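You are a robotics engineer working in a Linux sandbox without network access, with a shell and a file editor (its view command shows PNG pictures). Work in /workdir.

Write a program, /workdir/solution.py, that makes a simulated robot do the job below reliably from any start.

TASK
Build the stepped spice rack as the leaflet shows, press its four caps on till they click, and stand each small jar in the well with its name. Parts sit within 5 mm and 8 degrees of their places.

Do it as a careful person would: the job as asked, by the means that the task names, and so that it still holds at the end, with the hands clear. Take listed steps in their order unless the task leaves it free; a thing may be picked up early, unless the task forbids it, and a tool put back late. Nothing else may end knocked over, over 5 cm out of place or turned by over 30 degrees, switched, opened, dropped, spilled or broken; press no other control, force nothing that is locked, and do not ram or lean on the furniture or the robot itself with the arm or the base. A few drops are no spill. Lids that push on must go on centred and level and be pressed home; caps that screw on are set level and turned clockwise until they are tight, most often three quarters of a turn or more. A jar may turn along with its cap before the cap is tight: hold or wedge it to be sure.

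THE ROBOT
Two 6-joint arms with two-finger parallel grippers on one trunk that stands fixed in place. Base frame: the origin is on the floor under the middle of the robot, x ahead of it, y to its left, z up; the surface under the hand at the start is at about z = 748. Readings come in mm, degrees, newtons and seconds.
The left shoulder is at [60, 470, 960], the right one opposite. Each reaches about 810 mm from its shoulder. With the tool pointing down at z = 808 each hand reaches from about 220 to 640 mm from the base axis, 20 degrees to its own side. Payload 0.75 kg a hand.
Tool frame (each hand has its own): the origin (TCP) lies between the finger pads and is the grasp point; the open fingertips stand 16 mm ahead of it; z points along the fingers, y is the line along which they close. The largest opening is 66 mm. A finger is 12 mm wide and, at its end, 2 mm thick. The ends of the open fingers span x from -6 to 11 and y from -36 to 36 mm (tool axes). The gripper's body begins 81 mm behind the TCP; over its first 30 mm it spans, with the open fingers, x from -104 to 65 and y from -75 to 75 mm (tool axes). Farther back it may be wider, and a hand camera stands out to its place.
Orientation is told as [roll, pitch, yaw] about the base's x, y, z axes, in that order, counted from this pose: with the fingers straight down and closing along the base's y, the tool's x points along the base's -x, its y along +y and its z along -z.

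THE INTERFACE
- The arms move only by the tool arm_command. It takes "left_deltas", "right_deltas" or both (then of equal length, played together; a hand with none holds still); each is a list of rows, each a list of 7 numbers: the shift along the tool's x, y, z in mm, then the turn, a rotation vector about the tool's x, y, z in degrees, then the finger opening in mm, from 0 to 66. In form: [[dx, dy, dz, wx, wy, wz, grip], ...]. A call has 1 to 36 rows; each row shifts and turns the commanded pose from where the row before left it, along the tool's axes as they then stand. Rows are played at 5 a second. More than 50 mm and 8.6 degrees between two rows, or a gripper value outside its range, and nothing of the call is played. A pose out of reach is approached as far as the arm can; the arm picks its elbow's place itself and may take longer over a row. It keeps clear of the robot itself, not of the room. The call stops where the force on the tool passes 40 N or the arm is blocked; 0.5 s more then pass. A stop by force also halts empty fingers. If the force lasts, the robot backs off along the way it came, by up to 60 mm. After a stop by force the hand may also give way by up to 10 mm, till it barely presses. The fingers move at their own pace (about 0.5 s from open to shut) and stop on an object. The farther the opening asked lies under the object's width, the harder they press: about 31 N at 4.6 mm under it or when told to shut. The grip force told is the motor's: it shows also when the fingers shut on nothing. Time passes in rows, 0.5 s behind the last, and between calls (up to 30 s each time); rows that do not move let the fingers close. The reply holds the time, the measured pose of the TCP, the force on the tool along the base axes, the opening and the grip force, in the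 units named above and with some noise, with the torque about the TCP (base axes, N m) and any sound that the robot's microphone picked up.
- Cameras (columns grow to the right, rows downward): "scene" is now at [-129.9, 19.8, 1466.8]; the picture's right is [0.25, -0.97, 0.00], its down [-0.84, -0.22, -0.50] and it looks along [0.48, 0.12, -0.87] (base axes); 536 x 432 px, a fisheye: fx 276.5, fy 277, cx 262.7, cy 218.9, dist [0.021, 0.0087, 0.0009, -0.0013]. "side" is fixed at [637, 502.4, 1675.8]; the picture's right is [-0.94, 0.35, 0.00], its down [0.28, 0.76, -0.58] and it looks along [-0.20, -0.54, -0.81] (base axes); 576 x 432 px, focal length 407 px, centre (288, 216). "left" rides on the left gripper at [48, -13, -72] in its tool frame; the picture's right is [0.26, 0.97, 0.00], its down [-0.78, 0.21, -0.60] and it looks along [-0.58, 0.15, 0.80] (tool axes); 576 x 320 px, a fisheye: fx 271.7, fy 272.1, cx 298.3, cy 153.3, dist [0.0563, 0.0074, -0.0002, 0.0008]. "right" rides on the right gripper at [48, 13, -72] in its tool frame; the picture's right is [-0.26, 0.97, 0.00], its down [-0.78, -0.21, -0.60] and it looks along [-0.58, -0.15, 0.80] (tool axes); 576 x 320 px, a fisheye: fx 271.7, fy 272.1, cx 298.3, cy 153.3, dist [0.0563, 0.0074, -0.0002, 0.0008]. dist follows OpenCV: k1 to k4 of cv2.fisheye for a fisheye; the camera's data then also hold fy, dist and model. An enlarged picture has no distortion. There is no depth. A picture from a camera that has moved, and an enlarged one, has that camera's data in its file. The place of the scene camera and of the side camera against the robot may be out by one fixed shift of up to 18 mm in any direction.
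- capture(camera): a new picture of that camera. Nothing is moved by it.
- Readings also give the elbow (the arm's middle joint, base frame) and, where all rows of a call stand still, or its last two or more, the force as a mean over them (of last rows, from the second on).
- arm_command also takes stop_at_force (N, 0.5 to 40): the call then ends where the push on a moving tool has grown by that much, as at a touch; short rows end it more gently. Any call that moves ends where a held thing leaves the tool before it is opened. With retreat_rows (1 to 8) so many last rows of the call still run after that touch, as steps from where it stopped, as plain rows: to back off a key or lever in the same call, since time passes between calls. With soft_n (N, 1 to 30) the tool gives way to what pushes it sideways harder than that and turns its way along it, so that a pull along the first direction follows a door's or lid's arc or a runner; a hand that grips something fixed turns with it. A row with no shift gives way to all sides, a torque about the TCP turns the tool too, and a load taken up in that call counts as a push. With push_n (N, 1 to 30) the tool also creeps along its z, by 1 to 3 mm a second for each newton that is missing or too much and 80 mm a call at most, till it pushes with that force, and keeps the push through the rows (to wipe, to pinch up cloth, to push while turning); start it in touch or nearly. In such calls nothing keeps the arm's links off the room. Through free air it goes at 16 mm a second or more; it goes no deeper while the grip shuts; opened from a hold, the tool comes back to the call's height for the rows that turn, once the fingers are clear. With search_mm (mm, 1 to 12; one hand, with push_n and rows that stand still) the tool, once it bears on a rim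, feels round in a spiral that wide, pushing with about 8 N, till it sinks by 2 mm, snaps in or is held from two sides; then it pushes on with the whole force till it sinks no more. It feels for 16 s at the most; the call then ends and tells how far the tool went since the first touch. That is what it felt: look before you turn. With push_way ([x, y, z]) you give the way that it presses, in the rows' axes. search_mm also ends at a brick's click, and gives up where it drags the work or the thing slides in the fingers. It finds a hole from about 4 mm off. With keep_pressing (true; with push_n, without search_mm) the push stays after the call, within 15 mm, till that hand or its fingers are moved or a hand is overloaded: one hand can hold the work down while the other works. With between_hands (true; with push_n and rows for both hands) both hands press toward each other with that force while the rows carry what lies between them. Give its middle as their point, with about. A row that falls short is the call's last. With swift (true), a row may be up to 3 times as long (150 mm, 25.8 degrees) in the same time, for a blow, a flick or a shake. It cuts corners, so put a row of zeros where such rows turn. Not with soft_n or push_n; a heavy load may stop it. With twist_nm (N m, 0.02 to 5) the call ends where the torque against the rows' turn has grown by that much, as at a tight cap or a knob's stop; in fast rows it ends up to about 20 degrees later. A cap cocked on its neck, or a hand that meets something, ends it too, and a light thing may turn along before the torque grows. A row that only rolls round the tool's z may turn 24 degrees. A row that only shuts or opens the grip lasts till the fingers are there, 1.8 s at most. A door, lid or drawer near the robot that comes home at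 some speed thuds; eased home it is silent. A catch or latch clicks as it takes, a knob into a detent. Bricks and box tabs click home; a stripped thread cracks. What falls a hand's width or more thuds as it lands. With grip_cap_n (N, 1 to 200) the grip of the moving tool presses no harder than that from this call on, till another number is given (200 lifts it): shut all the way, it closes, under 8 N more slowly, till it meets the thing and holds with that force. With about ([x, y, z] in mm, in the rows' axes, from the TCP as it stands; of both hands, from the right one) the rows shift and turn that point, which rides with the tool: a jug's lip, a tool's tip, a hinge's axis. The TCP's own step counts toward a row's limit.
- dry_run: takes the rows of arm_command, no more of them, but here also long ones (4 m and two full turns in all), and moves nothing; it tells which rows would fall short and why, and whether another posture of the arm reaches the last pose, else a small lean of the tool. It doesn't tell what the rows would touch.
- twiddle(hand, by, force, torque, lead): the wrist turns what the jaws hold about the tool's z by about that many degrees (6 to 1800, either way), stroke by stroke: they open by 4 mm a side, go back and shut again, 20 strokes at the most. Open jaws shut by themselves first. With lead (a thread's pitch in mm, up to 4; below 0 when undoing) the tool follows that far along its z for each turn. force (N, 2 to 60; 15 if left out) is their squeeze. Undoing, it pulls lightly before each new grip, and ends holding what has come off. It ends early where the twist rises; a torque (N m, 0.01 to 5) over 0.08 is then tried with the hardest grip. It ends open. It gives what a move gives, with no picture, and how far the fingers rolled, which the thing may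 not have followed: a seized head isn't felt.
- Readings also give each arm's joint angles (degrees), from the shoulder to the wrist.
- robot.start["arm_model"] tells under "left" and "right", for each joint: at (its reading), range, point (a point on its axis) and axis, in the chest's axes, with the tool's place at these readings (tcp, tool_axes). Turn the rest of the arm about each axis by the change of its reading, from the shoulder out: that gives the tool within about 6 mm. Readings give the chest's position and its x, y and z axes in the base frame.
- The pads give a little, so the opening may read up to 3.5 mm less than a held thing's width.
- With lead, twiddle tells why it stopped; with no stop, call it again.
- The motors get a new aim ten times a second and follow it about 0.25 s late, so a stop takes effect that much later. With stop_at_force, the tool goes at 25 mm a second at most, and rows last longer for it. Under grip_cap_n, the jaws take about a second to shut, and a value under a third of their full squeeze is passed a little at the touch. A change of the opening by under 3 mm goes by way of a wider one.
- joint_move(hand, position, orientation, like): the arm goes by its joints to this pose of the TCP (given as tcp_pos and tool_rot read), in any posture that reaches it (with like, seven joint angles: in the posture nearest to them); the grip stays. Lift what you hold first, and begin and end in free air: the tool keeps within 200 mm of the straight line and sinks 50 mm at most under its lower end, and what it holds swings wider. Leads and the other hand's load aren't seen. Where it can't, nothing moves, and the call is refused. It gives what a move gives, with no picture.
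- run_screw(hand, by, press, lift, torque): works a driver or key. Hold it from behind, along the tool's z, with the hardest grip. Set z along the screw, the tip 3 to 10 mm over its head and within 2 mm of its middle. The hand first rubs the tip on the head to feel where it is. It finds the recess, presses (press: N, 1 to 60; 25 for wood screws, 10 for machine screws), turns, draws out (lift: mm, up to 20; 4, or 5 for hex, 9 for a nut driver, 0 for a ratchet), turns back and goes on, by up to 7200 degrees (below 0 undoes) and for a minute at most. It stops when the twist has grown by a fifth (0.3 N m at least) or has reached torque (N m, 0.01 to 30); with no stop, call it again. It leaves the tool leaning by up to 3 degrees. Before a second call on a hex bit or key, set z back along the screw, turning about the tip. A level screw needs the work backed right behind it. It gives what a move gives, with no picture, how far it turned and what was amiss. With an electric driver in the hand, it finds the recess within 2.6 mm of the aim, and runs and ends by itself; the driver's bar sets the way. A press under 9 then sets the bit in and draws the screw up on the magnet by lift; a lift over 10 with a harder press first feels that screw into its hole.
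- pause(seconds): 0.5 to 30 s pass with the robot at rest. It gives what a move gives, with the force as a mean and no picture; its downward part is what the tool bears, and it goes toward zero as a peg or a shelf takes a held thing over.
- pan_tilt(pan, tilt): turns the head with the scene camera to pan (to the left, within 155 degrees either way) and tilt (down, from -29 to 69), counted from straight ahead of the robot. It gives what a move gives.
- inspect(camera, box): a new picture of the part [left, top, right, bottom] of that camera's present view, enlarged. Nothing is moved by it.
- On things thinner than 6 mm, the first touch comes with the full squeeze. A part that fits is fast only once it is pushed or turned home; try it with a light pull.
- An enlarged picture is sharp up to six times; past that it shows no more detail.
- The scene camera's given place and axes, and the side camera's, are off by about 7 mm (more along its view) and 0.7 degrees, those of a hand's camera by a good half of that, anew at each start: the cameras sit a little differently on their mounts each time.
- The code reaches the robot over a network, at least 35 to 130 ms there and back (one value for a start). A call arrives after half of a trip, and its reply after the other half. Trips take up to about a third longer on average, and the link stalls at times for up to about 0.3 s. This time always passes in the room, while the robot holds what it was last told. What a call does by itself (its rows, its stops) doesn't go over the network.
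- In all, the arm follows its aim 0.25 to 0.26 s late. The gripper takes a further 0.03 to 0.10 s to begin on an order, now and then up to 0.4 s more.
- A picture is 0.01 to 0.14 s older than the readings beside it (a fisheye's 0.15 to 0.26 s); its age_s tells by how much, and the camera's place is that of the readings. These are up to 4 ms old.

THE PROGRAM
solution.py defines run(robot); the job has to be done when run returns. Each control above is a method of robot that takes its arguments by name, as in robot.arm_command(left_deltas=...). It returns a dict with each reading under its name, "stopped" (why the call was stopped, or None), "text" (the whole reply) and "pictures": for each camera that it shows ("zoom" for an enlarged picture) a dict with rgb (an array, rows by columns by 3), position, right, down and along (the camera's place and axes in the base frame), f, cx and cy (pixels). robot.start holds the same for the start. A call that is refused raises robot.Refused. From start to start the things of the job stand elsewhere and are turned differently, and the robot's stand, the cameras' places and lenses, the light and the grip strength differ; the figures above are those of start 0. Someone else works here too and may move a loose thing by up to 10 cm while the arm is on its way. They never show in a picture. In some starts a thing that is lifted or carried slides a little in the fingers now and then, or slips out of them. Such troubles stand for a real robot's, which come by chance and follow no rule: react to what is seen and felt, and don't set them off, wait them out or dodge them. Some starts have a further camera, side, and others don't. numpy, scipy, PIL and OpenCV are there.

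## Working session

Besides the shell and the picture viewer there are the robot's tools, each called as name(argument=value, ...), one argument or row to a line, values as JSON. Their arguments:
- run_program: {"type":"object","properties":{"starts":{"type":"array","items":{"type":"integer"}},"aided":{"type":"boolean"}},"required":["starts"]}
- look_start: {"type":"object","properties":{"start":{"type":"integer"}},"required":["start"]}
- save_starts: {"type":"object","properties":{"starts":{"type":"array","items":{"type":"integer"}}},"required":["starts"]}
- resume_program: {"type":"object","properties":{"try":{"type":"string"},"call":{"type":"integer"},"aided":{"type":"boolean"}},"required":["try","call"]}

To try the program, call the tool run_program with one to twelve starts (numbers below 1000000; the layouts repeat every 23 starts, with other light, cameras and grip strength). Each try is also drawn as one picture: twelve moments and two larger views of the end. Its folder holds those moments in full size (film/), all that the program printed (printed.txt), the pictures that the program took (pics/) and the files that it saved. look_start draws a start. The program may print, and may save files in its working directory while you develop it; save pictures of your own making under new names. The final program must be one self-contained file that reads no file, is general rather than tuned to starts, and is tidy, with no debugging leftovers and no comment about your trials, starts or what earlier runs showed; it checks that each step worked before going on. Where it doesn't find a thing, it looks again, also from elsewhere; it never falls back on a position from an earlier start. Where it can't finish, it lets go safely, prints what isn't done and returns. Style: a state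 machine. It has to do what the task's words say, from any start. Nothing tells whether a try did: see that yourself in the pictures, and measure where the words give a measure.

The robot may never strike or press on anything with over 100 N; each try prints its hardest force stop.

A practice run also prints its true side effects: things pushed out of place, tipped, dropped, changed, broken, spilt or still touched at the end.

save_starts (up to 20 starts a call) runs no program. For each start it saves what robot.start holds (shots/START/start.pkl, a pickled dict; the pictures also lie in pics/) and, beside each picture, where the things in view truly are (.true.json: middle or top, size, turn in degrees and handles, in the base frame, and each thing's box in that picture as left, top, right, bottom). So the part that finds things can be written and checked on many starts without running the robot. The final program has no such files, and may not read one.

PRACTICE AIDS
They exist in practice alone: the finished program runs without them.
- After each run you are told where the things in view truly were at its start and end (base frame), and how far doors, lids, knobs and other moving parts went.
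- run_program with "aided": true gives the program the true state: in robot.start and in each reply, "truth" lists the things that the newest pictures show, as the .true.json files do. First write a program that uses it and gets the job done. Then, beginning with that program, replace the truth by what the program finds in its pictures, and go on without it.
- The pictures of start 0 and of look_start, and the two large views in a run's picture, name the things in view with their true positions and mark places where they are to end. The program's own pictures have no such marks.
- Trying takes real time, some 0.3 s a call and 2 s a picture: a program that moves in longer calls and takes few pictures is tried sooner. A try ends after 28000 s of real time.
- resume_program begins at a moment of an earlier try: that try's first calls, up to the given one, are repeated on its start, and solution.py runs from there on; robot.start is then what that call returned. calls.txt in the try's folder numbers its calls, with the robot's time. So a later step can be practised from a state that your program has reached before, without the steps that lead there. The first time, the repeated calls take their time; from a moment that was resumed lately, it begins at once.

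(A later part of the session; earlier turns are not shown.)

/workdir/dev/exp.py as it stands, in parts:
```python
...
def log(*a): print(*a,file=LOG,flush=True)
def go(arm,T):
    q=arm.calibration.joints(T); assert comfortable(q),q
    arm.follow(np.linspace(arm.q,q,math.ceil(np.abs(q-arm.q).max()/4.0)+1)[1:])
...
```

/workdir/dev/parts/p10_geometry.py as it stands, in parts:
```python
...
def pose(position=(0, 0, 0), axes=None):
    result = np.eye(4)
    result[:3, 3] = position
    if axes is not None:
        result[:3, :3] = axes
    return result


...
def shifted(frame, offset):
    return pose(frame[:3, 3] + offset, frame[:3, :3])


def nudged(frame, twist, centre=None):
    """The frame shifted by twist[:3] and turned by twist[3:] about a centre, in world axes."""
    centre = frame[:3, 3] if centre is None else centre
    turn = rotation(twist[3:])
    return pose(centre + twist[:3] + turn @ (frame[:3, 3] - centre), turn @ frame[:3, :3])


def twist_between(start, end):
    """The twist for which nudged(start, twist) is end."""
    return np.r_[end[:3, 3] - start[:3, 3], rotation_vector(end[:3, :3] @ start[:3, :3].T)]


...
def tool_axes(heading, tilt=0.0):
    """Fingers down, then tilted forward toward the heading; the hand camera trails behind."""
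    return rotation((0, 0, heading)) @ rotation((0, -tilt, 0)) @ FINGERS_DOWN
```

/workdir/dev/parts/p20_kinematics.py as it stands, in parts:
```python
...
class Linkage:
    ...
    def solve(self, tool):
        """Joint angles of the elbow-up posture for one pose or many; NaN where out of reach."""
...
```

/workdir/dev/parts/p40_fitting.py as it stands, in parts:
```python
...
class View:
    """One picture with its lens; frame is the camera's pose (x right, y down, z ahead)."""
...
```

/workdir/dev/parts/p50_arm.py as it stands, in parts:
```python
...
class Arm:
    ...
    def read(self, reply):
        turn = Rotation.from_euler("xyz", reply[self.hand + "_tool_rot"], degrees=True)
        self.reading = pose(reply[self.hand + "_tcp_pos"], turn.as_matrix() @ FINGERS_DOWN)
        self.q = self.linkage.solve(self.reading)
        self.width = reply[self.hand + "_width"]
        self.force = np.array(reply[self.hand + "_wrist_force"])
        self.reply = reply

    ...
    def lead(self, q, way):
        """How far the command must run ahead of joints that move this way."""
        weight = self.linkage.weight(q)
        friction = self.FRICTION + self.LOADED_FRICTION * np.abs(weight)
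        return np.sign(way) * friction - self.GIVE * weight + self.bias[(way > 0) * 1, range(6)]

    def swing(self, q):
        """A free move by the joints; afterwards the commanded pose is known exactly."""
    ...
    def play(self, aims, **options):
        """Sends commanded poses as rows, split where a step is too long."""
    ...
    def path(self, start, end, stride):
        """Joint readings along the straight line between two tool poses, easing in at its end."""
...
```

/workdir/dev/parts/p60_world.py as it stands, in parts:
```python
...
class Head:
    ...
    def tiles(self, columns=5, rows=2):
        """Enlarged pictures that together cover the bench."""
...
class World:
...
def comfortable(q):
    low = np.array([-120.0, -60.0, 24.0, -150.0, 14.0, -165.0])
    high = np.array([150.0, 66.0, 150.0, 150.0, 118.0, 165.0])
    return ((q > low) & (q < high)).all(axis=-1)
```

```bash
cd /workdir; for s in 11 12 14; do echo == $s; cat runs/019_start$s/log.txt; done
```

```text
== 11
0 0 q [ 0.05  0.21  0.05  0.19 -0.18  0.05] tw [-0.6  1.1 -2.5] settle [ 0.   0.  -1.2] 
0 1 q [-0.03  0.14  0.01 -0.04 -0.27  0.12] tw [ 0.8  0.3 -1.3] settle [ 0.   0.2 -0.8] 
0 2 q [ 0.14 -0.31  0.44 -0.03 -0.26  0.08] tw [-1.4  0.7  0.7] settle [ 0.  -0.1 -0.4] 
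0 3 q [-0.06  0.35 -0.28 -0.    0.37  0.06] tw [ 0.2 -0.8 -2.2] settle [ 0.5 -0.1 -0.1] 
0 4 q [-0.08 -0.12  0.17 -0.04 -0.16 -0.14] tw [ 0.5 -0.7  0.4] settle [-0.2 -0.1 -0.8] 
0 5 q [ 0.2  -0.14  0.15 -0.15  0.    0.33] tw [-1.3  0.9  0.7] settle [-0.1 -0.1 -0.4] 
0 6 q [-0.19 -0.26  0.11  0.43 -0.13 -0.64] tw [ 0.3 -0.4  1.7] settle [-0.1 -0.1 -0.4] [ 0.  -0.2 -1.4]
1 0 q [ 0.1  -0.06  0.79 -0.04 -0.68 -0.31] tw [-0.9  0.2 -3.7] settle [ 0.1 -0.2 -1.2] 
1 1 q [ 0.02 -0.19  1.04  0.06 -0.85 -0.37] tw [-0.5 -0.4 -3.6] settle [-0.2  0.1 -1. ] 
1 2 q [-0.03  0.12 -0.26 -0.09  0.2   0.04] tw [ 0.5 -0.3  0. ] settle [-0.1 -0.1 -0.4] 
1 3 q [ 0.03 -0.04  0.13 -0.04  0.18  0.01] tw [-1.  -0.5 -0.6] settle [-0.1 -0.1 -0.3] 
1 4 q [ 0.11  0.09 -0.08 -0.04 -0.4   0.29] tw [ 0.5  1.6 -0.2] settle [ 0.  -0.1 -0.5] 
1 5 q [-0.11  0.15 -0.14 -0.01 -0.02 -0.19] tw [ 1.2 -0.5 -0.7] settle [ 0.  -0.1 -0.5] 
1 6 q [ 0.17  0.56 -1.08 -0.06  0.64  0.34] tw [-0.5  2.1  0. ] settle [-0.1  0.  -0.9] [-0.1 -0.3 -1.4]
2 0 q [-0.09  0.31 -0.19  0.1  -0.12  0.09] tw [ 1.1  0.5 -1.7] settle [ 0.1 -0.2 -0.4] 
2 1 q [ 0.01  0.4  -0.26  0.32  0.04  0.14] tw [-0.2  1.4 -2.1] settle [-0.1 -0.2 -0.3] 
2 2 q [ 0.04 -0.13  0.22 -0.32 -0.27  0.11] tw [ 0.5 -0.5  0. ] settle [-0.1 -0.1 -0.3] 
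2 3 q [-0.07 -0.04  0.19  0.22  0.04 -0.12] tw [-0.8 -0.6 -0.6] settle [ 0.2 -0.2 -0.3] 
2 4 q [ 0.09  0.09 -0.36 -0.1   0.38  0.01] tw [-0.1  0.5  1.1] settle [ 0.  -0.4 -0.7] 
2 5 q [ 0.07 -0.15  0.34  0.   -0.2   0.17] tw [-1.  -0.1 -0.5] settle [ 0.  -0.2 -0.4] 
2 6 q [-0.07 -0.02  0.15 -0.11 -0.33 -0.04] tw [ 1.  -0.4 -0.6] settle [-0.1 -0.2 -0.4] [-0.2 -0.1 -0.4]
3 0 q [ 0.1   0.15 -0.11  0.02 -0.14 -0.01] tw [ 0.1  1.3 -0.7] settle [ 0.2 -0.2 -0.5] 
3 1 q [ 0.17 -0.1   0.46 -0.13 -0.27  0.1 ] tw [-1.5  0.4 -1.5] settle [-0.1 -0.4 -1.7] 
3 2 q [-0.17 -0.41  0.69  0.14 -0.36 -0.12] tw [-0.5 -1.8  0.2] settle [-0.1 -0.1 -0.3] 
3 3 q [-0.09  0.02  0.25  0.04 -0.36 -0.11] tw [ 0.6 -0.5 -1.4] settle [-0.1 -0.1 -1.5] 
3 4 q [ 0.03  0.1  -0.68  0.02  0.49 -0.06] tw [0.7 1.  2.7] settle [-0.1 -0.2 -0.4] 
3 5 q [-0.08  0.12 -0.34  0.15  0.14 -0.22] tw [0.9 0.3 0.7] settle [-0.1 -0.2 -0.4] 
3 6 q [ 0.13  0.27 -0.2  -0.23  0.1   0.59] tw [ 0.   0.6 -1.5] settle [-0.1 -0.1 -0.4] [-0.1 -0.5 -0.8]
== 12
0 0 q [-0.04  0.15 -0.08 -0.17  0.09  0.13] tw [ 0.6  0.8 -1. ] settle [ 0.   0.1 -0.4] 
0 1 q [-0.09  0.11  0.46 -0.18 -0.42  0.39] tw [ 0.6  1.3 -3.4] settle [ 0.1  0.2 -0.4] 
0 2 q [ 0.14 -0.01 -0.12 -0.05  0.18 -0.07] tw [-0.9 -0.9  0.7] settle [ 0.   0.1 -0.4] 
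0 3 q [-0.04  0.17 -0.39  0.19  0.34 -0.44] tw [ 0.1 -0.2  0.2] settle [ 0.1  0.1 -0.1] 
0 4 q [-0.02 -0.02  0.08  0.28  0.09 -0.01] tw [-0.9  0.  -0.6] settle [ 0.   0.1 -0.3] 
0 5 q [ 0.04 -0.    0.05 -0.19 -0.15  0.21] tw [ 0.4 -0.1  0. ] settle [-0.1  0.1 -0.4] 
0 6 q [-0.    0.01  0.34 -0.23 -0.28  0.07] tw [ 0.2  0.7 -1.7] settle [-0.2 -0.1 -1.5] [-0.1  0.4 -0.6]
1 0 q [ 0.1   0.15  0.39  0.2  -0.33 -0.06] tw [-1.3 -0.9 -3.5] settle [-0.2  0.5 -1.3] 
1 1 q [-0.02  0.51 -0.24  0.1  -0.17 -0.13] tw [ 0.8 -0.8 -3.7] settle [ 0.3 -0.1 -0.6] 
1 2 q [-0.05 -0.06  0.09  0.13  0.13  0.17] tw [-0.4  0.5  0.1] settle [ 0.   0.  -0.4] 
1 3 q [ 0.02 -0.4   1.19 -0.13 -0.53 -0.1 ] tw [-1.4  1.7 -2.8] settle [-0.1  0.1 -0.4] 
1 4 q [ 0.03  0.54 -1.4  -0.01  0.59  0.13] tw [ 1.5 -2.   2.4] settle [ 0.   0.  -0.3] 
1 5 q [-0.04 -0.5   0.64 -0.02 -0.18 -0.35] tw [-0.6  1.3  1.5] settle [-0.1  0.  -0.3] 
1 6 q [-0.11  0.19 -0.31  0.18  0.35 -0.02] tw [ 0.2  0.4 -0.2] settle [ 0.3  0.5 -0.7] [ 0.   0.4 -1.3]
2 0 q [-0.08  0.15  0.16  0.11 -0.11 -0.2 ] tw [-0.1  0.5 -2.1] settle [-0.1  0.1 -0.3] 
2 1 q [-0.21  0.21 -0.09  0.11  0.07 -0.43] tw [ 1.   1.  -1.4] settle [ 0.2  0.4 -0.4] 
2 2 q [ 0.01 -0.07  0.21  0.   -0.14  0.11] tw [-0.4  0.2 -0.5] settle [-0.1  0.1 -0.2] 
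2 3 q [-0.03  0.33 -0.63  0.22  0.49 -0.17] tw [ 0.4 -1.   0.4] settle [ 0.   0.1 -0.3] 
2 4 q [-0.02 -0.04  0.32 -0.11 -0.37  0.1 ] tw [ 0.3  0.5 -1.3] settle [-0.1  0.2 -0.3] 
2 5 q [ 0.03  0.02 -0.05  0.1   0.03  0.01] tw [-0.3 -0.5  0.1] settle [ 0.   0.1 -0.7] 
2 6 q [ 0.06 -0.42  0.49 -0.01 -0.17  0.06] tw [-1.4  0.6  1.1] settle [ 0.   0.1 -0.5] [-0.1 -0.1 -0.8]
3 0 q [ 0.02  0.1  -0.01  0.28  0.26 -0.17] tw [-1.4 -0.4 -1. ] settle [ 0.   0.  -0.3] 
3 1 q [ 0.02  0.25 -0.32  0.16  0.6  -0.22] tw [-1.1 -0.1 -0.9] settle [ 0.   0.  -0.3] 
3 2 q [-0.1  -0.16  0.37  0.02 -0.31 -0.01] tw [ 0.2  1.  -0.4] settle [ 0.2  0.3 -0.4] 
3 3 q [-0.32  0.24 -0.16 -0.01 -0.28 -0.31] tw [ 3.1  1.6 -1.2] settle [ 0.1  0.2 -0.5] 
3 4 q [ 0.08 -0.18  0.28  0.09 -0.19  0.15] tw [-1.  -0.6  0.2] settle [ 0.   0.1 -0.4] 
3 5 q [ 0.02  0.21 -0.62  0.05  0.62  0.11] tw [ 0.1 -0.5  1.2] settle [ 0.1 -0.2 -0.3] 
3 6 q [ 0.18  0.01  0.07 -0.03  0.02  0.09] tw [-1.3 -1.1 -0.5] settle [-0.1  0.1 -0.3] [-0.3  0.2 -0.9]
== 14
0 0 q [-0.    0.45 -0.29 -0.16  0.12  0.09] tw [ 0.7  0.1 -2.9] settle [ 0.2  0.2 -0.4] 
0 1 q [ 0.04  0.06 -0.01 -0.07 -0.13 -0.02] tw [ 0.2 -0.5 -0.4] settle [ 0.1  0.2 -0.5] 
0 2 q [ 0.08  0.24  0.07 -0.14  0.09  0.01] tw [-0.7  0.2 -2.9] settle [0.2 0.  0.1] 
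0 3 q [-0.1  -0.34  0.19  0.02 -0.3   0.14] tw [0.9 0.4 2.6] settle [-0.1  0.3 -0.6] 
0 4 q [ 0.03  0.07  0.19 -0.02  0.18  0.09] tw [-1.1  0.8 -2. ] settle [ 0.2  0.1 -0.1] 
0 5 q [-0.04 -0.34  0.08  0.25 -0.26 -0.47] tw [ 0.2 -0.8  3. ] settle [ 0.   0.1 -0.3] 
0 6 q [ 0.    0.27 -0.3   0.    0.17  0.28] tw [ 0.3 -0.3 -1.1] settle [-0.2  0.4 -1.4] [-0.2  0.3 -1. ]
1 0 q [ 0.02  0.04 -0.14 -0.26 -0.06  0.04] tw [0.9 0.1 0.2] settle [ 0.   0.1 -0.4] 
1 1 q [-0.12 -0.08  0.09 -0.   -0.17  0.07] tw [1.2 0.7 0.5] settle [-0.1  0.1 -0.3] 
1 2 q [ 0.05 -0.14  0.57 -0.13 -0.62 -0.14] tw [ 0.2  0.  -1.6] settle [ 0.   0.1 -0.3] 
1 3 q [ 0.13  0.15 -0.28 -0.31  0.24  0.07] tw [-0.4 -0.3 -0.5] settle [-0.3  0.2 -0.9] 
1 4 q [-0.08  0.13 -0.38  0.14  0.29 -0.04] tw [0.5 0.  0.9] settle [ 0.   0.  -0.4] 
1 5 q [-0.1   0.07 -0.13  0.09  0.18  0.08] tw [0.4 0.6 0. ] settle [ 0.   0.1 -0.3] 
1 6 q [ 0.1   0.09 -0.11  0.15  0.03 -0.05] tw [-0.9 -1.2 -0.2] settle [ 0.   0.  -0.7] [ 0.  0. -1.]
2 0 q [-0.14  0.06 -0.08 -0.31  0.04  0.12] tw [ 1.7  1.5 -0.1] settle [ 0.   0.2 -0.2] 
2 1 q [-0.11  0.12 -0.16  0.21  0.13 -0.05] tw [ 0.3  0.  -0.2] settle [-0.2  0.2 -1. ] 
2 2 q [-0.12 -0.17  0.09 -0.22 -0.21 -0.07] tw [1.5 1.  1. ] settle [ 0.   0.1 -0.3] 
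2 3 q [ 0.15  0.08 -0.01  0.01  0.04  0.25] tw [-1.  -0.9 -0.6] settle [-0.1  0.1 -0.4] 
2 4 q [-0.02  0.02 -0.11 -0.1   0.2  -0.1 ] tw [0.2 0.5 0.4] settle [ 0.1  0.1 -0.3] 
2 5 q [ 0.01  0.12 -0.2   0.01  0.18 -0.09] tw [ 0.1 -0.2  0. ] settle [ 0.   0.1 -0.2] 
2 6 q [-0.16 -0.15  0.27 -0.02 -0.42  0.05] tw [ 1.2  0.8 -0.1] settle [ 0.   0.1 -0.4] [-0.1  0.  -0.4]
3 0 q [ 0.09  0.13 -0.2  -0.24  0.04  0.26] tw [ 0.5 -0.4 -0.1] settle [-0.5  0.5 -1.7] 
3 1 q [ 0.    0.46 -0.8  -0.12  0.42  0.05] tw [ 1.6 -0.7 -0.1] settle [-0.1  0.1 -0.5] 
3 2 q [-0.18 -0.32  0.38  0.17 -0.13 -0.33] tw [-0.1  1.5  1. ] settle [ 0.   0.1 -0.4] 
3 3 q [ 0.12 -0.27  0.32 -0.2  -0.38  0.28] tw [-0.2 -0.4  1. ] settle [ 0.   0.1 -0.3] 
3 4 q [-0.08 -0.07  0.04 -0.    0.03  0.02] tw [0.3 0.8 0.4] settle [ 0.   0.1 -0.3] 
3 5 q [ 0.02  0.22 -0.14 -0.   -0.09  0.02] tw [ 0.5 -0.6 -1.3] settle [ 0.   0.1 -0.4] 
3 6 q [ 0.07  0.01  0.06 -0.22 -0.1   0.14] tw [ 0.1  0.  -0.4] settle [ 0.   0.1 -0.3] [-0.1  0.6 -1.1]
```

```bash
cd /workdir; cat > solution.py <<'E'
import sys,os; sys.path.insert(0,'/workdir/dev')
from exp import *
START=int(os.getcwd().split('start')[-1])
def run(robot):
    W=World(robot)
    for a in W.arms: a.swing(a.linkage.solve(pose((150,720*a.side,1100),tool_axes(60*a.side))))
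    time.sleep(.5)
    W.head.wide=View(robot.capture(camera='scene')['pictures']['scene'])
    V=W.head.tiles()
    for v in V+[W.head.wide]: v.tone=None
    pickle.dump((W.head.wide,V,[(a.q,a.linkage) for a in W.arms]),open('tiles.pkl','wb'))
    a=W.arms[START%2]
    go(a,pose((400,250*a.side,1050),tool_axes(-20*a.side)))
    T=pose((480,130*a.side,930),tool_axes(-40*a.side,10)); qg=a.linkage.solve(T)
    up=a.linkage.solve(shifted(T,[0,0,14]))-qg
    back=np.where(np.abs(up)>.1,np.sign(up),1.0)*np.maximum(np.abs(up),[.5,.8,.8,1.2,1.2,1.2])
    go(a,shifted(T,[0,0,40]))
    l0=a.lead(qg+back,back); l1=a.lead(qg,-back); F=a.linkage.forward
    modes={17:['ease','big','jm','still'],18:['slow','hold','dither','creep'],21:['ease','big','jm','still'],22:['slow','hold','dither','creep']}[START]
    for mode in modes:
        E=[]
        for k in range(10):
            if mode=='still': a.play([a.aim]*2)
            elif mode=='creep': l1=l1-back*.04; a.play([F(qg+l1)]*2)
            elif mode=='jm': a.play([F(qg+back+l0)]*3); a.swing(qg)
            else:
                sh={'ease':(.5,.1,0),'big':(0,),'slow':np.linspace(.9,0,10),'hold':(.3,0,0,0,0,0,0),'dither':(.3,0)}[mode]
                aims=[F(qg+back*s+l1) for s in sh]
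                if mode=='dither':
                    mid=(l0+l1)/2; aims=[F(qg+mid+(-1)**j*(l1-mid)*s) for j,s in enumerate((2.5,2.2,1.9,1.7,1.5,1.3,1.2,1.1,1,.9,.7,0))]
                a.play([F(qg+back+l0)]*3+aims)
            a.read(robot.pause(seconds=.5)); e=twist_between(T,a.reading); E.append(np.r_[e,a.q-qg])
            log(mode,e,a.force)
        log(mode,'STD',np.std(E[1:],axis=0))
E
```

```text
(no output)
```

run_program(
  starts=[17,18,21,22],
)

```text
start 17: the program ran to its end; ended at 125 s after 107 calls; force stops 0; side effects: none; picture: runs/020_start17/film.png
truly, at the start (base frame, mm): spice rack plinth middle [505.0, -2.0, 770.0], turned -91.0 degrees; stepped side middle [341.0, 91.0, 822.0], turned 179.0 degrees; stepped side middle [338.0, -89.0, 822.0], turned 179.0 degrees; small salt jar middle [319.0, -333.0, 795.0], turned 86.0 degrees; small paprika jar middle [599.0, -231.0, 795.0], turned 178.0 degrees; small dill jar middle [416.0, -488.0, 783.0], turned 138.0 degrees; small turmeric jar middle [513.0, -483.0, 783.0], turned 78.0 degrees; small pepper jar middle [305.0, -497.0, 783.0], turned -37.0 degrees; light jar shelf middle [449.0, 269.0, 767.0], turned -1.0 degrees; small cinnamon jar middle [650.0, -477.0, 768.0], turned 44.0 degrees; small poppy jar middle [408.0, -210.0, 795.0], turned -82.0 degrees; small curry jar middle [287.0, -250.0, 795.0], turned -105.0 degrees; small sumac jar middle [606.0, -334.0, 795.0], turned -114.0 degrees; small rose jar middle [536.0, -324.0, 795.0], turned 164.0 degrees; dark jar shelf middle [453.0, 425.0, 767.0], turned -160.0 degrees; notched rail middle [448.0, 202.0, 770.0], turned -1.0 degrees
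truly, at the end (base frame, mm): spice rack plinth middle [505.0, -2.0, 770.0], turned -91.0 degrees; stepped side middle [341.0, 91.0, 822.0], turned 179.0 degrees; stepped side middle [338.0, -89.0, 822.0], turned 179.0 degrees; small salt jar middle [319.0, -333.0, 795.0], turned 86.0 degrees; small paprika jar middle [599.0, -231.0, 795.0], turned 178.0 degrees; small dill jar middle [416.0, -488.0, 783.0], turned 138.0 degrees; small turmeric jar middle [513.0, -483.0, 783.0], turned 78.0 degrees; small pepper jar middle [305.0, -497.0, 783.0], turned -37.0 degrees; light jar shelf middle [449.0, 269.0, 767.0], turned -1.0 degrees; small cinnamon jar middle [650.0, -477.0, 768.0], turned 44.0 degrees; small poppy jar middle [408.0, -210.0, 795.0], turned -82.0 degrees; small curry jar middle [287.0, -250.0, 795.0], turned -105.0 degrees; small sumac jar middle [606.0, -334.0, 795.0], turned -114.0 degrees; small rose jar middle [536.0, -324.0, 795.0], turned 164.0 degrees; dark jar shelf middle [453.0, 425.0, 767.0], turned -160.0 degrees; notched rail middle [448.0, 202.0, 770.0], turned -1.0 degrees

start 18: the program ran to its end; ended at 162 s after 97 calls; force stops 0; side effects: none; picture: runs/020_start18/film.png
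truly, at the start (base frame, mm): spice rack plinth middle [500.0, 90.0, 770.0], turned -90.0 degrees; stepped side middle [335.0, 180.0, 822.0], turned -180.0 degrees; stepped side middle [335.0, 0.0, 822.0], turned -180.0 degrees; small salt jar middle [552.0, -277.0, 795.0], turned -138.0 degrees; small paprika jar middle [429.0, -388.0, 783.0], turned -170.0 degrees; small dill jar middle [501.0, -212.0, 795.0], turned 164.0 degrees; small turmeric jar middle [285.0, -56.0, 795.0], turned -132.0 degrees; small pepper jar middle [368.0, -321.0, 795.0], turned -9.0 degrees; light jar shelf middle [440.0, 360.0, 767.0], turned 0.0 degrees; small cinnamon jar middle [518.0, -114.0, 795.0], turned -39.0 degrees; small poppy jar middle [655.0, -264.0, 783.0], turned -163.0 degrees; small curry jar middle [291.0, 36.0, 795.0], turned 19.0 degrees; small sumac jar middle [359.0, -262.0, 795.0], turned 103.0 degrees; small rose jar middle [288.0, -179.0, 795.0], turned -121.0 degrees; dark jar shelf middle [438.0, 526.0, 766.0], turned 143.0 degrees; notched rail middle [440.0, 293.0, 770.0], turned 0.0 degrees
truly, at the end (base frame, mm): spice rack plinth middle [500.0, 90.0, 770.0], turned -90.0 degrees; stepped side middle [335.0, 180.0, 822.0], turned -180.0 degrees; stepped side middle [335.0, 0.0, 822.0], turned -180.0 degrees; small salt jar middle [552.0, -277.0, 795.0], turned -138.0 degrees; small paprika jar middle [429.0, -388.0, 783.0], turned -170.0 degrees; small dill jar middle [501.0, -212.0, 795.0], turned 164.0 degrees; small turmeric jar middle [285.0, -56.0, 795.0], turned -132.0 degrees; small pepper jar middle [368.0, -321.0, 795.0], turned -9.0 degrees; light jar shelf middle [440.0, 360.0, 767.0], turned 0.0 degrees; small cinnamon jar middle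 [518.0, -114.0, 795.0], turned -39.0 degrees; small poppy jar middle [655.0, -264.0, 783.0], turned -163.0 degrees; small curry jar middle [291.0, 36.0, 795.0], turned 19.0 degrees; small sumac jar middle [359.0, -262.0, 795.0], turned 103.0 degrees; small rose jar middle [288.0, -179.0, 795.0], turned -121.0 degrees; dark jar shelf middle [438.0, 526.0, 766.0], turned 143.0 degrees; notched rail middle [440.0, 293.0, 770.0], turned 0.0 degrees

start 21: the program ran to its end; ended at 122 s after 107 calls; force stops 0; side effects: none; picture: runs/020_start21/film.png
truly, at the start (base frame, mm): spice rack plinth middle [552.0, 37.0, 770.0], turned -90.0 degrees; stepped side middle [387.0, 128.0, 822.0], turned 180.0 degrees; stepped side middle [386.0, -52.0, 822.0], turned 180.0 degrees; small salt jar middle [346.0, -209.0, 795.0], turned 176.0 degrees; small paprika jar middle [421.0, -248.0, 795.0], turned -94.0 degrees; small dill jar middle [315.0, -416.0, 783.0], turned 95.0 degrees; small turmeric jar middle [579.0, -199.0, 795.0], turned 144.0 degrees; small pepper jar middle [509.0, -204.0, 795.0], turned -168.0 degrees; light jar shelf middle [493.0, 307.0, 767.0], turned 0.0 degrees; small cinnamon jar middle [500.0, -454.0, 768.0], turned 180.0 degrees; small poppy jar middle [549.0, -290.0, 795.0], turned 177.0 degrees; small curry jar middle [410.0, -447.0, 768.0], turned 179.0 degrees; small sumac jar middle [597.0, -371.0, 795.0], turned 50.0 degrees; small rose jar middle [651.0, -239.0, 795.0], turned 128.0 degrees; dark jar shelf middle [540.0, 483.0, 766.0], turned -136.0 degrees; notched rail middle [493.0, 240.0, 770.0], turned 0.0 degrees
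truly, at the end (base frame, mm): spice rack plinth middle [552.0, 37.0, 770.0], turned -90.0 degrees; stepped side middle [387.0, 128.0, 822.0], turned 180.0 degrees; stepped side middle [386.0, -52.0, 822.0], turned 180.0 degrees; small salt jar middle [346.0, -209.0, 795.0], turned 176.0 degrees; small paprika jar middle [421.0, -248.0, 795.0], turned -94.0 degrees; small dill jar middle [315.0, -416.0, 783.0], turned 95.0 degrees; small turmeric jar middle [579.0, -199.0, 795.0], turned 144.0 degrees; small pepper jar middle [509.0, -204.0, 795.0], turned -168.0 degrees; light jar shelf middle [493.0, 307.0, 767.0], turned 0.0 degrees; small cinnamon jar middle [500.0, -454.0, 768.0], turned 180.0 degrees; small poppy jar middle [549.0, -290.0, 795.0], turned 177.0 degrees; small curry jar middle [410.0, -447.0, 768.0], turned 179.0 degrees; small sumac jar middle [597.0, -371.0, 795.0], turned 50.0 degrees; small rose jar middle [651.0, -239.0, 795.0], turned 128.0 degrees; dark jar shelf middle [540.0, 483.0, 766.0], turned -136.0 degrees; notched rail middle [493.0, 240.0, 770.0], turned 0.0 degrees

start 22: the program ran to its end; ended at 164 s after 97 calls; force stops 0; side effects: none; picture: runs/020_start22/film.png
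truly, at the start (base frame, mm): spice rack plinth middle [550.0, 40.0, 770.0], turned -90.0 degrees; stepped side middle [385.0, 130.0, 822.0], turned -180.0 degrees; stepped side middle [385.0, -50.0, 822.0], turned -180.0 degrees; small salt jar middle [427.0, 14.0, 795.0], turned 175.0 degrees; small paprika jar middle [583.0, -367.0, 795.0], turned 110.0 degrees; small dill jar middle [491.0, -313.0, 795.0], turned 77.0 degrees; small turmeric jar middle [326.0, -52.0, 795.0], turned -2.0 degrees; small pepper jar middle [697.0, -310.0, 783.0], turned -71.0 degrees; light jar shelf middle [490.0, 310.0, 767.0], turned 0.0 degrees; small cinnamon jar middle [397.0, -351.0, 795.0], turned -26.0 degrees; small poppy jar middle [349.0, -278.0, 795.0], turned 177.0 degrees; small curry jar middle [670.0, -410.0, 783.0], turned 170.0 degrees; small sumac jar middle [413.0, -437.0, 783.0], turned 55.0 degrees; small rose jar middle [473.0, -182.0, 795.0], turned 149.0 degrees; dark jar shelf middle [490.0, 400.0, 767.0], turned 0.0 degrees; notched rail middle [490.0, 243.0, 770.0], turned 0.0 degrees
truly, at the end (base frame, mm): spice rack plinth middle [550.0, 40.0, 770.0], turned -90.0 degrees; stepped side middle [385.0, 130.0, 822.0], turned -180.0 degrees; stepped side middle [385.0, -50.0, 822.0], turned -180.0 degrees; small salt jar middle [427.0, 14.0, 795.0], turned 175.0 degrees; small paprika jar middle [583.0, -367.0, 795.0], turned 110.0 degrees; small dill jar middle [491.0, -313.0, 795.0], turned 77.0 degrees; small turmeric jar middle [326.0, -52.0, 795.0], turned -2.0 degrees; small pepper jar middle [697.0, -310.0, 783.0], turned -71.0 degrees; light jar shelf middle [490.0, 310.0, 767.0], turned 0.0 degrees; small cinnamon jar middle [397.0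, -351.0, 795.0], turned -26.0 degrees; small poppy jar middle [349.0, -278.0, 795.0], turned 177.0 degrees; small curry jar middle [670.0, -410.0, 783.0], turned 170.0 degrees; small sumac jar middle [413.0, -437.0, 783.0], turned 55.0 degrees; small rose jar middle [473.0, -182.0, 795.0], turned 149.0 degrees; dark jar shelf middle [490.0, 400.0, 767.0], turned 0.0 degrees; notched rail middle [490.0, 243.0, 770.0], turned 0.0 degrees
```

```bash
cd /workdir; for s in 17 18; do echo == $s; cat runs/020_start$s/log.txt; done; grep STD runs/020_start2[12]/log.txt
```

```text
== 17
ease [ 0.9  0.3 -1.7 -0.   0.   0.1] [-0.9 -0.1  3.1]
ease [ 0.8   0.3   0.4   0.15  0.13 -0.17] [1.4 2.  3.8]
ease [ 0.4  -0.1  -1.1   0.22  0.05 -0.17] [-2.1 -1.8  3.2]
ease [ 0.1  -0.1  -0.1   0.15  0.13  0.03] [ 0.  -0.2  2.6]
ease [ 0.3   0.   -0.3   0.22  0.05  0.03] [-1.9 -0.7  1.2]
ease [ 0.8  -0.4   0.9   0.18 -0.37 -0.32] [2.9 0.9 4.7]
ease [ 0.4  -0.3   0.6   0.08  0.06 -0.28] [-1.7 -1.1  1.6]
ease [ 0.2  -0.5   1.3   0.12 -0.29 -0.22] [1.7 1.4 4.2]
ease [-0.9  -0.9   0.3   0.27 -0.17 -0.18] [0.4 0.4 3.8]
ease [-0.3  -0.6   1.8   0.28 -0.03 -0.16] [2.  1.3 4.5]
ease STD [0.5  0.34 0.82 0.06 0.17 0.12 0.03 0.21 0.32 0.14 0.25 0.16]
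big [ 0.8  -1.9   2.5   0.19 -0.23 -0.3 ] [0.8 1.6 4.3]
big [ 0.8  -1.7   2.    0.48 -0.12 -0.35] [2.4 1.9 3.7]
big [ 0.9  -1.6   1.8   0.26 -0.31 -0.1 ] [-0.3  0.   2. ]
big [ 0.9  -2.1   1.9   0.12 -0.29 -0.12] [2.2 0.6 3.6]
big [ 0.2  -1.9   0.3   0.06 -0.08 -0.2 ] [2.6 3.1 2.5]
big [ 0.7  -1.9   1.6  -0.01 -0.14 -0.22] [1.8 1.5 4.6]
big [-0.1  -1.3   1.3   0.26 -0.31 -0.4 ] [1.4 1.3 4.8]
big [-0.1  -1.2   1.3   0.34 -0.1  -0.36] [2.  1.6 3.5]
big [ 1.2 -0.4  2.2  0.   0.  -0.4] [2.  0.4 3.7]
big [ 0.7  -0.5   1.1   0.12 -0.29 -0.42] [-0.4 -1.   2.2]
big STD [0.44 0.58 0.55 0.16 0.11 0.12 0.08 0.17 0.34 0.14 0.29 0.18]
jm [ 0.9  -0.1   0.2   0.13 -0.15 -0.  ] [1.6 1.  3.8]
jm [ 1.3   0.   -0.1   0.28 -0.03 -0.06] [2.9 3.  3.6]
jm [ 0.6   0.    0.2  -0.08 -0.06 -0.02] [2.1 1.2 4.7]
jm [ 0.7   0.1   0.4   0.11 -0.43 -0.24] [2.4 1.8 3.3]
jm [ 1.    0.5   0.3   0.13 -0.15 -0.3 ] [2.1 1.3 3.4]
jm [ 1.1   0.2   0.3   0.06 -0.08 -0.1 ] [2.4 1.8 4. ]
jm [ 1.2   0.3  -0.1   0.22  0.05 -0.07] [ 0.4 -0.5  3.3]
jm [ 1.2  -0.5  -1.    0.12 -0.29 -0.02] [-1.4 -1.4  2. ]
jm [ 1.4  -0.2  -0.5   0.13 -0.15 -0.1 ] [ 1.  -0.7  1.9]
jm [ 0.6   0.3  -0.4  -0.08 -0.06 -0.22] [2.2 1.8 2.9]
jm STD [0.29 0.28 0.44 0.11 0.14 0.1  0.07 0.1  0.21 0.15 0.23 0.18]
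still [ 0.5   0.1  -0.9  -0.14  0.01 -0.22] [ 0.2 -0.1  3.6]
still [ 0.4  -0.2  -1.6  -0.14  0.01 -0.22] [0.3 0.5 2.5]
still [ 0.5  -0.1  -2.1  -0.2   0.09 -0.22] [-1.2  0.7  1.9]
still [ 0.4  -0.3  -2.5  -0.2   0.09 -0.22] [-1.  -0.4  1.9]
still [ 0.4  -0.5  -2.7  -0.27  0.17 -0.22] [-0.9 -1.2  1.9]
still [ 0.4  -0.6  -3.1  -0.27  0.17 -0.22] [-0.5 -0.5  1.2]
still [ 0.3  -0.7  -3.4  -0.27  0.17 -0.22] [-0.5 -0.3  1.2]
still [ 0.3  -0.8  -3.7  -0.27  0.17 -0.22] [-0.9 -1.1  1.6]
still [ 0.5  -0.8  -3.8  -0.33  0.24 -0.22] [-1.4 -1.1  1.7]
still [ 0.5  -0.8  -4.1  -0.33  0.24 -0.22] [-1.7 -1.5  2. ]
still STD [0.07 0.26 0.79 0.06 0.07 0.   0.02 0.07 0.08 0.   0.06 0.02]
== 18
slow [ 0.7  -1.2   1.5  -0.18 -0.37  0.12] [ 0.2 -1.1  3.4]
slow [ 1.5  -1.6   2.1  -0.46 -0.4  -0.02] [ 1.  -0.8  4.3]
slow [ 1.5  -0.3   1.7  -0.04 -0.36  0.04] [-0.8  0.4  3.3]
slow [ 1.7  -1.6   2.8  -0.41 -0.18 -0.04] [ 0.8 -1.4  3.8]
slow [ 2.2   0.3   1.6   0.01 -0.14 -0.08] [ 2.3 -1.6  3.6]
slow [ 1.6  -1.2   3.6  -0.43  0.1   0.23] [-0.2  1.2  2.5]
slow [ 2.3   0.2   2.4  -0.13 -0.15 -0.1 ] [ 0.3 -0.1  3.1]
slow [ 2.6  -0.1   3.9  -0.49  0.02  0.13] [ 0.3 -0.5  4.1]
slow [ 1.5  -0.6   3.7  -0.27 -0.17 -0.02] [ 1.9 -0.9  4. ]
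slow [ 2.5  -0.4   5.   -0.57  0.09 -0.19] [ 0.1 -0.6  3.3]
slow STD [0.43 0.68 1.08 0.2  0.17 0.12 0.12 0.08 0.25 0.25 0.29 0.2 ]
hold [ 2.8  -0.5   4.5  -0.14 -0.01  0.18] [-0.7  0.6  2.6]
hold [ 2.    0.1   5.   -0.49  0.02  0.13] [-2.9  2.8  2.4]
hold [ 2.7   0.9   4.7  -0.28 -0.03 -0.14] [ 0.8 -0.9  4. ]
hold [ 2.6   0.8   4.4  -0.42 -0.04  0.05] [0.5 0.3 3.3]
hold [ 5.8  -0.7   3.6  -0.33 -0.24  0.08] [ 0.8 -0.3  3.8]
hold [ 1.8   0.1   2.   -0.35  0.04 -0.25] [-3.5  2.   1.1]
hold [ 3.1  -0.3  -0.6  -0.23  0.19 -0.15] [ 3.3 -3.7  3.1]
hold [ 2.5   1.3   0.6  -0.28 -0.03 -0.14] [-7.2  5.   0.9]
hold [ 0.7  -1.3   3.4  -0.42 -0.04  0.05] [0.6 0.  3.1]
hold [ 1.6  -0.7   2.5  -0.48 -0.12 -0.05] [ 2.1 -1.3  3. ]
hold STD [1.34 0.81 1.8  0.09 0.11 0.12 0.11 0.27 0.43 0.08 0.26 0.18]
dither [ 1.   -1.2   2.   -0.09  0.2  -0.13] [-3.8  2.2 -2.8]
dither [ 2.8  -1.    3.7  -0.41 -0.18 -0.24] [ 1.3 -0.4 -0.7]
dither [ 1.6   1.2   1.6  -0.15  0.13 -0.23] [ 0.   0.5 -1.6]
dither [ 2.3  -0.9   0.8  -0.1   0.34 -0.05] [ 7.9 -6.8  0.7]
dither [ 2.4   0.1   5.2  -0.28 -0.03 -0.24] [ 3.  -3.1  0. ]
dither [ 1.9   1.7   1.1   0.04  0.36 -0.13] [ 0.3  0.7 -1.4]
dither [ 2.4   0.7   4.1  -0.28 -0.03 -0.04] [-6.1  4.6 -1.9]
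dither [ 1.3  -1.2   0.4  -0.1   0.34  0.05] [-1.7  0.8 -3.2]
dither [ 2.8   1.1   2.7  -0.29  0.11 -0.05] [ 0.3 -0.1 -1.1]
dither [ 3.8   1.8   3.5  -0.15  0.13 -0.13] [-1.5  1.3 -1.9]
dither STD [0.7  1.11 1.58 0.13 0.18 0.1  0.12 0.21 0.25 0.03 0.18 0.17]
creep [ 4.5   1.8   3.4  -0.06 -0.08 -0.2 ] [-1.   1.   2.1]
creep [ 4.8   1.7   2.9  -0.13 -0.15 -0.2 ] [-1.5 -0.5  2.9]
creep [ 4.3   2.2   1.1  -0.13 -0.15 -0.2 ] [ 1.3 -1.4  3.5]
creep [ 4.6   1.9   0.5  -0.13 -0.15 -0.2 ] [ 1.2 -0.8  3.5]
creep [ 4.7   1.9   0.1  -0.13 -0.15 -0.1 ] [0.6 0.4 3.3]
creep [ 5.    2.   -0.4  -0.19 -0.23 -0.1 ] [0.1 0.2 3.3]
creep [ 4.6   2.2  -1.9  -0.19 -0.23 -0.1 ] [ 2.2 -1.7  2.8]
creep [ 4.3   2.5  -3.8  -0.13 -0.15 -0.1 ] [ 1.8 -1.4  3.6]
creep [ 5.4   3.8  -4.3   0.32 -0.53 -0.39] [-4.4  3.5 -0.5]
creep [ 5.3   3.8  -4.6   0.39 -0.46 -0.4 ] [-3.8  3.   1.4]
creep STD [0.37 0.76 2.49 0.21 0.14 0.11 0.01 0.06 0.41 0.24 0.44 0.07]
runs/020_start21/log.txt:ease STD [0.55 0.51 0.92 0.08 0.08 0.14 0.07 0.15 0.26 0.11 0.2  0.19]
runs/020_start21/log.txt:big STD [0.76 0.78 0.99 0.05 0.12 0.06 0.11 0.16 0.31 0.1  0.27 0.11]
runs/020_start21/log.txt:jm STD [0.33 0.38 0.6  0.11 0.16 0.04 0.07 0.12 0.19 0.11 0.24 0.09]
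runs/020_start21/log.txt:still STD [0.15 0.33 0.95 0.05 0.11 0.01 0.04 0.06 0.1  0.05 0.06 0.06]
runs/020_start22/log.txt:slow STD [0.42 0.66 1.59 0.15 0.13 0.05 0.12 0.14 0.16 0.18 0.23 0.14]
runs/020_start22/log.txt:hold STD [0.76 0.56 1.22 0.1  0.1  0.17 0.12 0.09 0.31 0.14 0.27 0.27]
runs/020_start22/log.txt:dither STD [0.68 0.75 1.73 0.15 0.15 0.15 0.08 0.17 0.29 0.09 0.23 0.11]
runs/020_start22/log.txt:creep STD [0.59 0.63 1.82 0.2  0.09 0.02 0.06 0.15 0.09 0.11 0.19 0.06]
```

```bash
cd /workdir
sed -n 62,72p runs/020_start17/calls.txt | tr '\n' ';'
cat > solution.py <<'E'
import sys,os; sys.path.insert(0,'/workdir/dev')
from exp import *
START=int(os.getcwd().split('start')[-1])
def run(robot):
    W=World(robot)
    for a in W.arms: a.swing(a.linkage.solve(pose((150,720*a.side,1100),tool_axes(60*a.side))))
    a=W.arms[START%2]; rng=np.random.default_rng(START); D=[]
    a.swing(a.linkage.solve(pose((400,250*a.side,1050),tool_axes(-20*a.side))))
    for n in range(16):
        while True:
            T=pose((rng.uniform(330,600),rng.uniform(-20,450)*a.side,rng.uniform(950,990)),tool_axes(rng.uniform(-100,40)*a.side,rng.uniform(-5,30)))
            if comfortable(a.linkage.solve(T)) and comfortable(a.linkage.solve(shifted(T,[0,0,-50]))): break
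        for k in range(6):
            if k: T=nudged(T,np.r_[rng.normal(0,1.5,2),[0,-25,-10,-5,rng.choice([-3,0,8]),-6][k],rng.normal(0,.3,3)])
            q=a.linkage.solve(T); q0=a.q; t0=a.reply['time_s']
            try: a.swing(q)
            except robot.Refused as e: log('refused',e); continue
            q1=a.q; t1=a.reply['time_s']; r1=a.reply['text']; a.read(robot.pause(seconds=.5))
            D.append(dict(k=k,q0=q0,goal=q,cmd=a.linkage.solve(a.aim),q1=q1,q2=a.q,dt=t1-t0,L=a.linkage,force=a.force))
            log(n,k,'%.1f'%(t1-t0),twist_between(T,a.reading),a.q-q)
    log(r1); pickle.dump(D,open('D.pkl','wb'))
E
```

```text
62 78.3 s joint_move;63 79.4 s pause;64 80.6 s arm_command;65 81.5 s joint_move;66 82.5 s pause;67 83.7 s arm_command;68 84.6 s joint_move;69 85.7 s pause;70 86.8 s arm_command;71 87.7 s joint_move;72 88.8 s pause;
```

run_program(
  starts=[23,24,26,29],
)

```text
start 23: the program ran to its end; ended at 222 s after 197 calls; force stops 0; side effects: none; picture: runs/021_start23/film.png
truly, at the start (base frame, mm): spice rack plinth middle [550.0, -60.0, 770.0], turned -90.0 degrees; stepped side middle [385.0, 30.0, 822.0], turned 180.0 degrees; stepped side middle [385.0, -150.0, 822.0], turned 180.0 degrees; small salt jar middle [710.0, -348.0, 783.0], turned -72.0 degrees; small paprika jar middle [345.0, -324.0, 795.0], turned -6.0 degrees; small dill jar middle [337.0, -137.0, 795.0], turned -169.0 degrees; small turmeric jar middle [550.0, -280.0, 795.0], turned -81.0 degrees; small pepper jar middle [681.0, -483.0, 783.0], turned -95.0 degrees; light jar shelf middle [490.0, 210.0, 767.0], turned 0.0 degrees; small cinnamon jar middle [598.0, -538.0, 768.0], turned -180.0 degrees; small poppy jar middle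 [505.0, -534.0, 783.0], turned 42.0 degrees; small curry jar middle [472.0, -296.0, 795.0], turned -166.0 degrees; small sumac jar middle [326.0, -439.0, 795.0], turned 131.0 degrees; small rose jar middle [515.0, -393.0, 795.0], turned 163.0 degrees; dark jar shelf middle [537.0, 336.0, 767.0], turned -11.0 degrees; notched rail middle [490.0, 143.0, 770.0], turned 0.0 degrees
truly, at the end (base frame, mm): spice rack plinth middle [550.0, -60.0, 770.0], turned -90.0 degrees; stepped side middle [385.0, 30.0, 822.0], turned 180.0 degrees; stepped side middle [385.0, -150.0, 822.0], turned 180.0 degrees; small salt jar middle [710.0, -348.0, 783.0], turned -72.0 degrees; small paprika jar middle [345.0, -324.0, 795.0], turned -6.0 degrees; small dill jar middle [337.0, -137.0, 795.0], turned -169.0 degrees; small turmeric jar middle [550.0, -280.0, 795.0], turned -81.0 degrees; small pepper jar middle [681.0, -483.0, 783.0], turned -95.0 degrees; light jar shelf middle [490.0, 210.0, 767.0], turned 0.0 degrees; small cinnamon jar middle [598.0, -538.0, 768.0], turned -180.0 degrees; small poppy jar middle [505.0, -534.0, 783.0], turned 42.0 degrees; small curry jar middle [472.0, -296.0, 795.0], turned -166.0 degrees; small sumac jar middle [326.0, -439.0, 795.0], turned 131.0 degrees; small rose jar middle [515.0, -393.0, 795.0], turned 163.0 degrees; dark jar shelf middle [537.0, 336.0, 767.0], turned -11.0 degrees; notched rail middle [490.0, 143.0, 770.0], turned 0.0 degrees

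start 24: the program ran to its end; ended at 215 s after 197 calls; force stops 0; side effects: none; picture: runs/021_start24/film.png
truly, at the start (base frame, mm): spice rack plinth middle [514.0, 78.0, 770.0], turned -90.0 degrees; stepped side middle [349.0, 167.0, 822.0], turned -180.0 degrees; stepped side middle [350.0, -13.0, 822.0], turned -180.0 degrees; small salt jar middle [506.0, -382.0, 783.0], turned -123.0 degrees; small paprika jar middle [620.0, -225.0, 795.0], turned -132.0 degrees; small dill jar middle [455.0, -203.0, 795.0], turned 3.0 degrees; small turmeric jar middle [287.0, 65.0, 795.0], turned -44.0 degrees; small pepper jar middle [371.0, -305.0, 795.0], turned 55.0 degrees; light jar shelf middle [453.0, 348.0, 767.0], turned 0.0 degrees; small cinnamon jar middle [522.0, -140.0, 795.0], turned 112.0 degrees; small poppy jar middle [516.0, -216.0, 795.0], turned -99.0 degrees; small curry jar middle [598.0, -308.0, 795.0], turned 105.0 degrees; small sumac jar middle [596.0, -381.0, 783.0], turned -46.0 degrees; small rose jar middle [370.0, -395.0, 783.0], turned -14.0 degrees; dark jar shelf middle [491.0, 481.0, 767.0], turned -11.0 degrees; notched rail middle [453.0, 281.0, 770.0], turned 0.0 degrees
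truly, at the end (base frame, mm): spice rack plinth middle [514.0, 78.0, 770.0], turned -90.0 degrees; stepped side middle [349.0, 167.0, 822.0], turned -180.0 degrees; stepped side middle [350.0, -13.0, 822.0], turned -180.0 degrees; small salt jar middle [506.0, -382.0, 783.0], turned -123.0 degrees; small paprika jar middle [620.0, -225.0, 795.0], turned -132.0 degrees; small dill jar middle [455.0, -203.0, 795.0], turned 3.0 degrees; small turmeric jar middle [287.0, 65.0, 795.0], turned -44.0 degrees; small pepper jar middle [371.0, -305.0, 795.0], turned 55.0 degrees; light jar shelf middle [453.0, 348.0, 767.0], turned 0.0 degrees; small cinnamon jar middle [522.0, -140.0, 795.0], turned 112.0 degrees; small poppy jar middle [516.0, -216.0, 795.0], turned -99.0 degrees; small curry jar middle [598.0, -308.0, 795.0], turned 105.0 degrees; small sumac jar middle [596.0, -381.0, 783.0], turned -46.0 degrees; small rose jar middle [370.0, -395.0, 783.0], turned -14.0 degrees; dark jar shelf middle [491.0, 481.0, 767.0], turned -11.0 degrees; notched rail middle [453.0, 281.0, 770.0], turned 0.0 degrees

start 26: the program ran to its end; ended at 199 s after 197 calls; force stops 0; side effects: none; picture: runs/021_start26/film.png
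truly, at the start (base frame, mm): spice rack plinth middle [553.0, -26.0, 770.0], turned -91.0 degrees; stepped side middle [390.0, 67.0, 822.0], turned 179.0 degrees; stepped side middle [386.0, -113.0, 822.0], turned 179.0 degrees; small salt jar middle [333.0, -156.0, 795.0], turned -9.0 degrees; small paprika jar middle [427.0, -528.0, 783.0], turned -16.0 degrees; small dill jar middle [589.0, -512.0, 768.0], turned -1.0 degrees; small turmeric jar middle [410.0, -245.0, 795.0], turned 50.0 degrees; small pepper jar middle [730.0, -466.0, 768.0], turned 46.0 degrees; light jar shelf middle [498.0, 245.0, 767.0], turned -1.0 degrees; small cinnamon jar middle [619.0, -247.0, 795.0], turned -109.0 degrees; small poppy jar middle [622.0, -326.0, 795.0], turned -134.0 degrees; small curry jar middle [346.0, -324.0, 795.0], turned 81.0 degrees; small sumac jar middle [428.0, -313.0, 795.0], turned -172.0 degrees; small rose jar middle [311.0, -471.0, 783.0], turned -139.0 degrees; dark jar shelf middle [485.0, 418.0, 766.0], turned 26.0 degrees; notched rail middle [497.0, 178.0, 770.0], turned -1.0 degrees
truly, at the end (base frame, mm): spice rack plinth middle [553.0, -26.0, 770.0], turned -91.0 degrees; stepped side middle [390.0, 67.0, 822.0], turned 179.0 degrees; stepped side middle [386.0, -113.0, 822.0], turned 179.0 degrees; small salt jar middle [333.0, -156.0, 795.0], turned -9.0 degrees; small paprika jar middle [427.0, -528.0, 783.0], turned -16.0 degrees; small dill jar middle [589.0, -512.0, 768.0], turned -1.0 degrees; small turmeric jar middle [410.0, -245.0, 795.0], turned 50.0 degrees; small pepper jar middle [730.0, -466.0, 768.0], turned 46.0 degrees; light jar shelf middle [498.0, 245.0, 767.0], turned -1.0 degrees; small cinnamon jar middle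 [619.0, -247.0, 795.0], turned -109.0 degrees; small poppy jar middle [622.0, -326.0, 795.0], turned -134.0 degrees; small curry jar middle [346.0, -324.0, 795.0], turned 81.0 degrees; small sumac jar middle [428.0, -313.0, 795.0], turned -172.0 degrees; small rose jar middle [311.0, -471.0, 783.0], turned -139.0 degrees; dark jar shelf middle [485.0, 418.0, 766.0], turned 26.0 degrees; notched rail middle [497.0, 178.0, 770.0], turned -1.0 degrees

start 29: the program ran to its end; ended at 221 s after 197 calls; force stops 0; side effects: none; picture: runs/021_start29/film.png
truly, at the start (base frame, mm): spice rack plinth middle [500.0, 90.0, 770.0], turned -90.0 degrees; stepped side middle [335.0, 180.0, 822.0], turned -180.0 degrees; stepped side middle [335.0, 0.0, 822.0], turned -180.0 degrees; small salt jar middle [278.0, -91.0, 795.0], turned 69.0 degrees; small paprika jar middle [348.0, -388.0, 768.0], turned 180.0 degrees; small dill jar middle [526.0, -109.0, 795.0], turned 169.0 degrees; small turmeric jar middle [433.0, -209.0, 795.0], turned -115.0 degrees; small pepper jar middle [277.0, 47.0, 795.0], turned -84.0 degrees; light jar shelf middle [440.0, 360.0, 767.0], turned 0.0 degrees; small cinnamon jar middle [535.0, -403.0, 768.0], turned -4.0 degrees; small poppy jar middle [678.0, -215.0, 768.0], turned -91.0 degrees; small curry jar middle [437.0, -384.0, 783.0], turned 68.0 degrees; small sumac jar middle [531.0, -198.0, 795.0], turned 129.0 degrees; small rose jar middle [646.0, -281.0, 783.0], turned -78.0 degrees; dark jar shelf middle [441.0, 497.0, 767.0], turned -3.0 degrees; notched rail middle [440.0, 293.0, 770.0], turned 0.0 degrees
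truly, at the end (base frame, mm): spice rack plinth middle [500.0, 90.0, 770.0], turned -90.0 degrees; stepped side middle [335.0, 180.0, 822.0], turned -180.0 degrees; stepped side middle [335.0, 0.0, 822.0], turned -180.0 degrees; small salt jar middle [278.0, -91.0, 795.0], turned 69.0 degrees; small paprika jar middle [348.0, -388.0, 768.0], turned 180.0 degrees; small dill jar middle [526.0, -109.0, 795.0], turned 169.0 degrees; small turmeric jar middle [433.0, -209.0, 795.0], turned -115.0 degrees; small pepper jar middle [277.0, 47.0, 795.0], turned -84.0 degrees; light jar shelf middle [440.0, 360.0, 767.0], turned 0.0 degrees; small cinnamon jar middle [535.0, -403.0, 768.0], turned -4.0 degrees; small poppy jar middle [678.0, -215.0, 768.0], turned -91.0 degrees; small curry jar middle [437.0, -384.0, 783.0], turned 68.0 degrees; small sumac jar middle [531.0, -198.0, 795.0], turned 129.0 degrees; small rose jar middle [646.0, -281.0, 783.0], turned -78.0 degrees; dark jar shelf middle [441.0, 497.0, 767.0], turned -3.0 degrees; notched rail middle [440.0, 293.0, 770.0], turned 0.0 degrees
```

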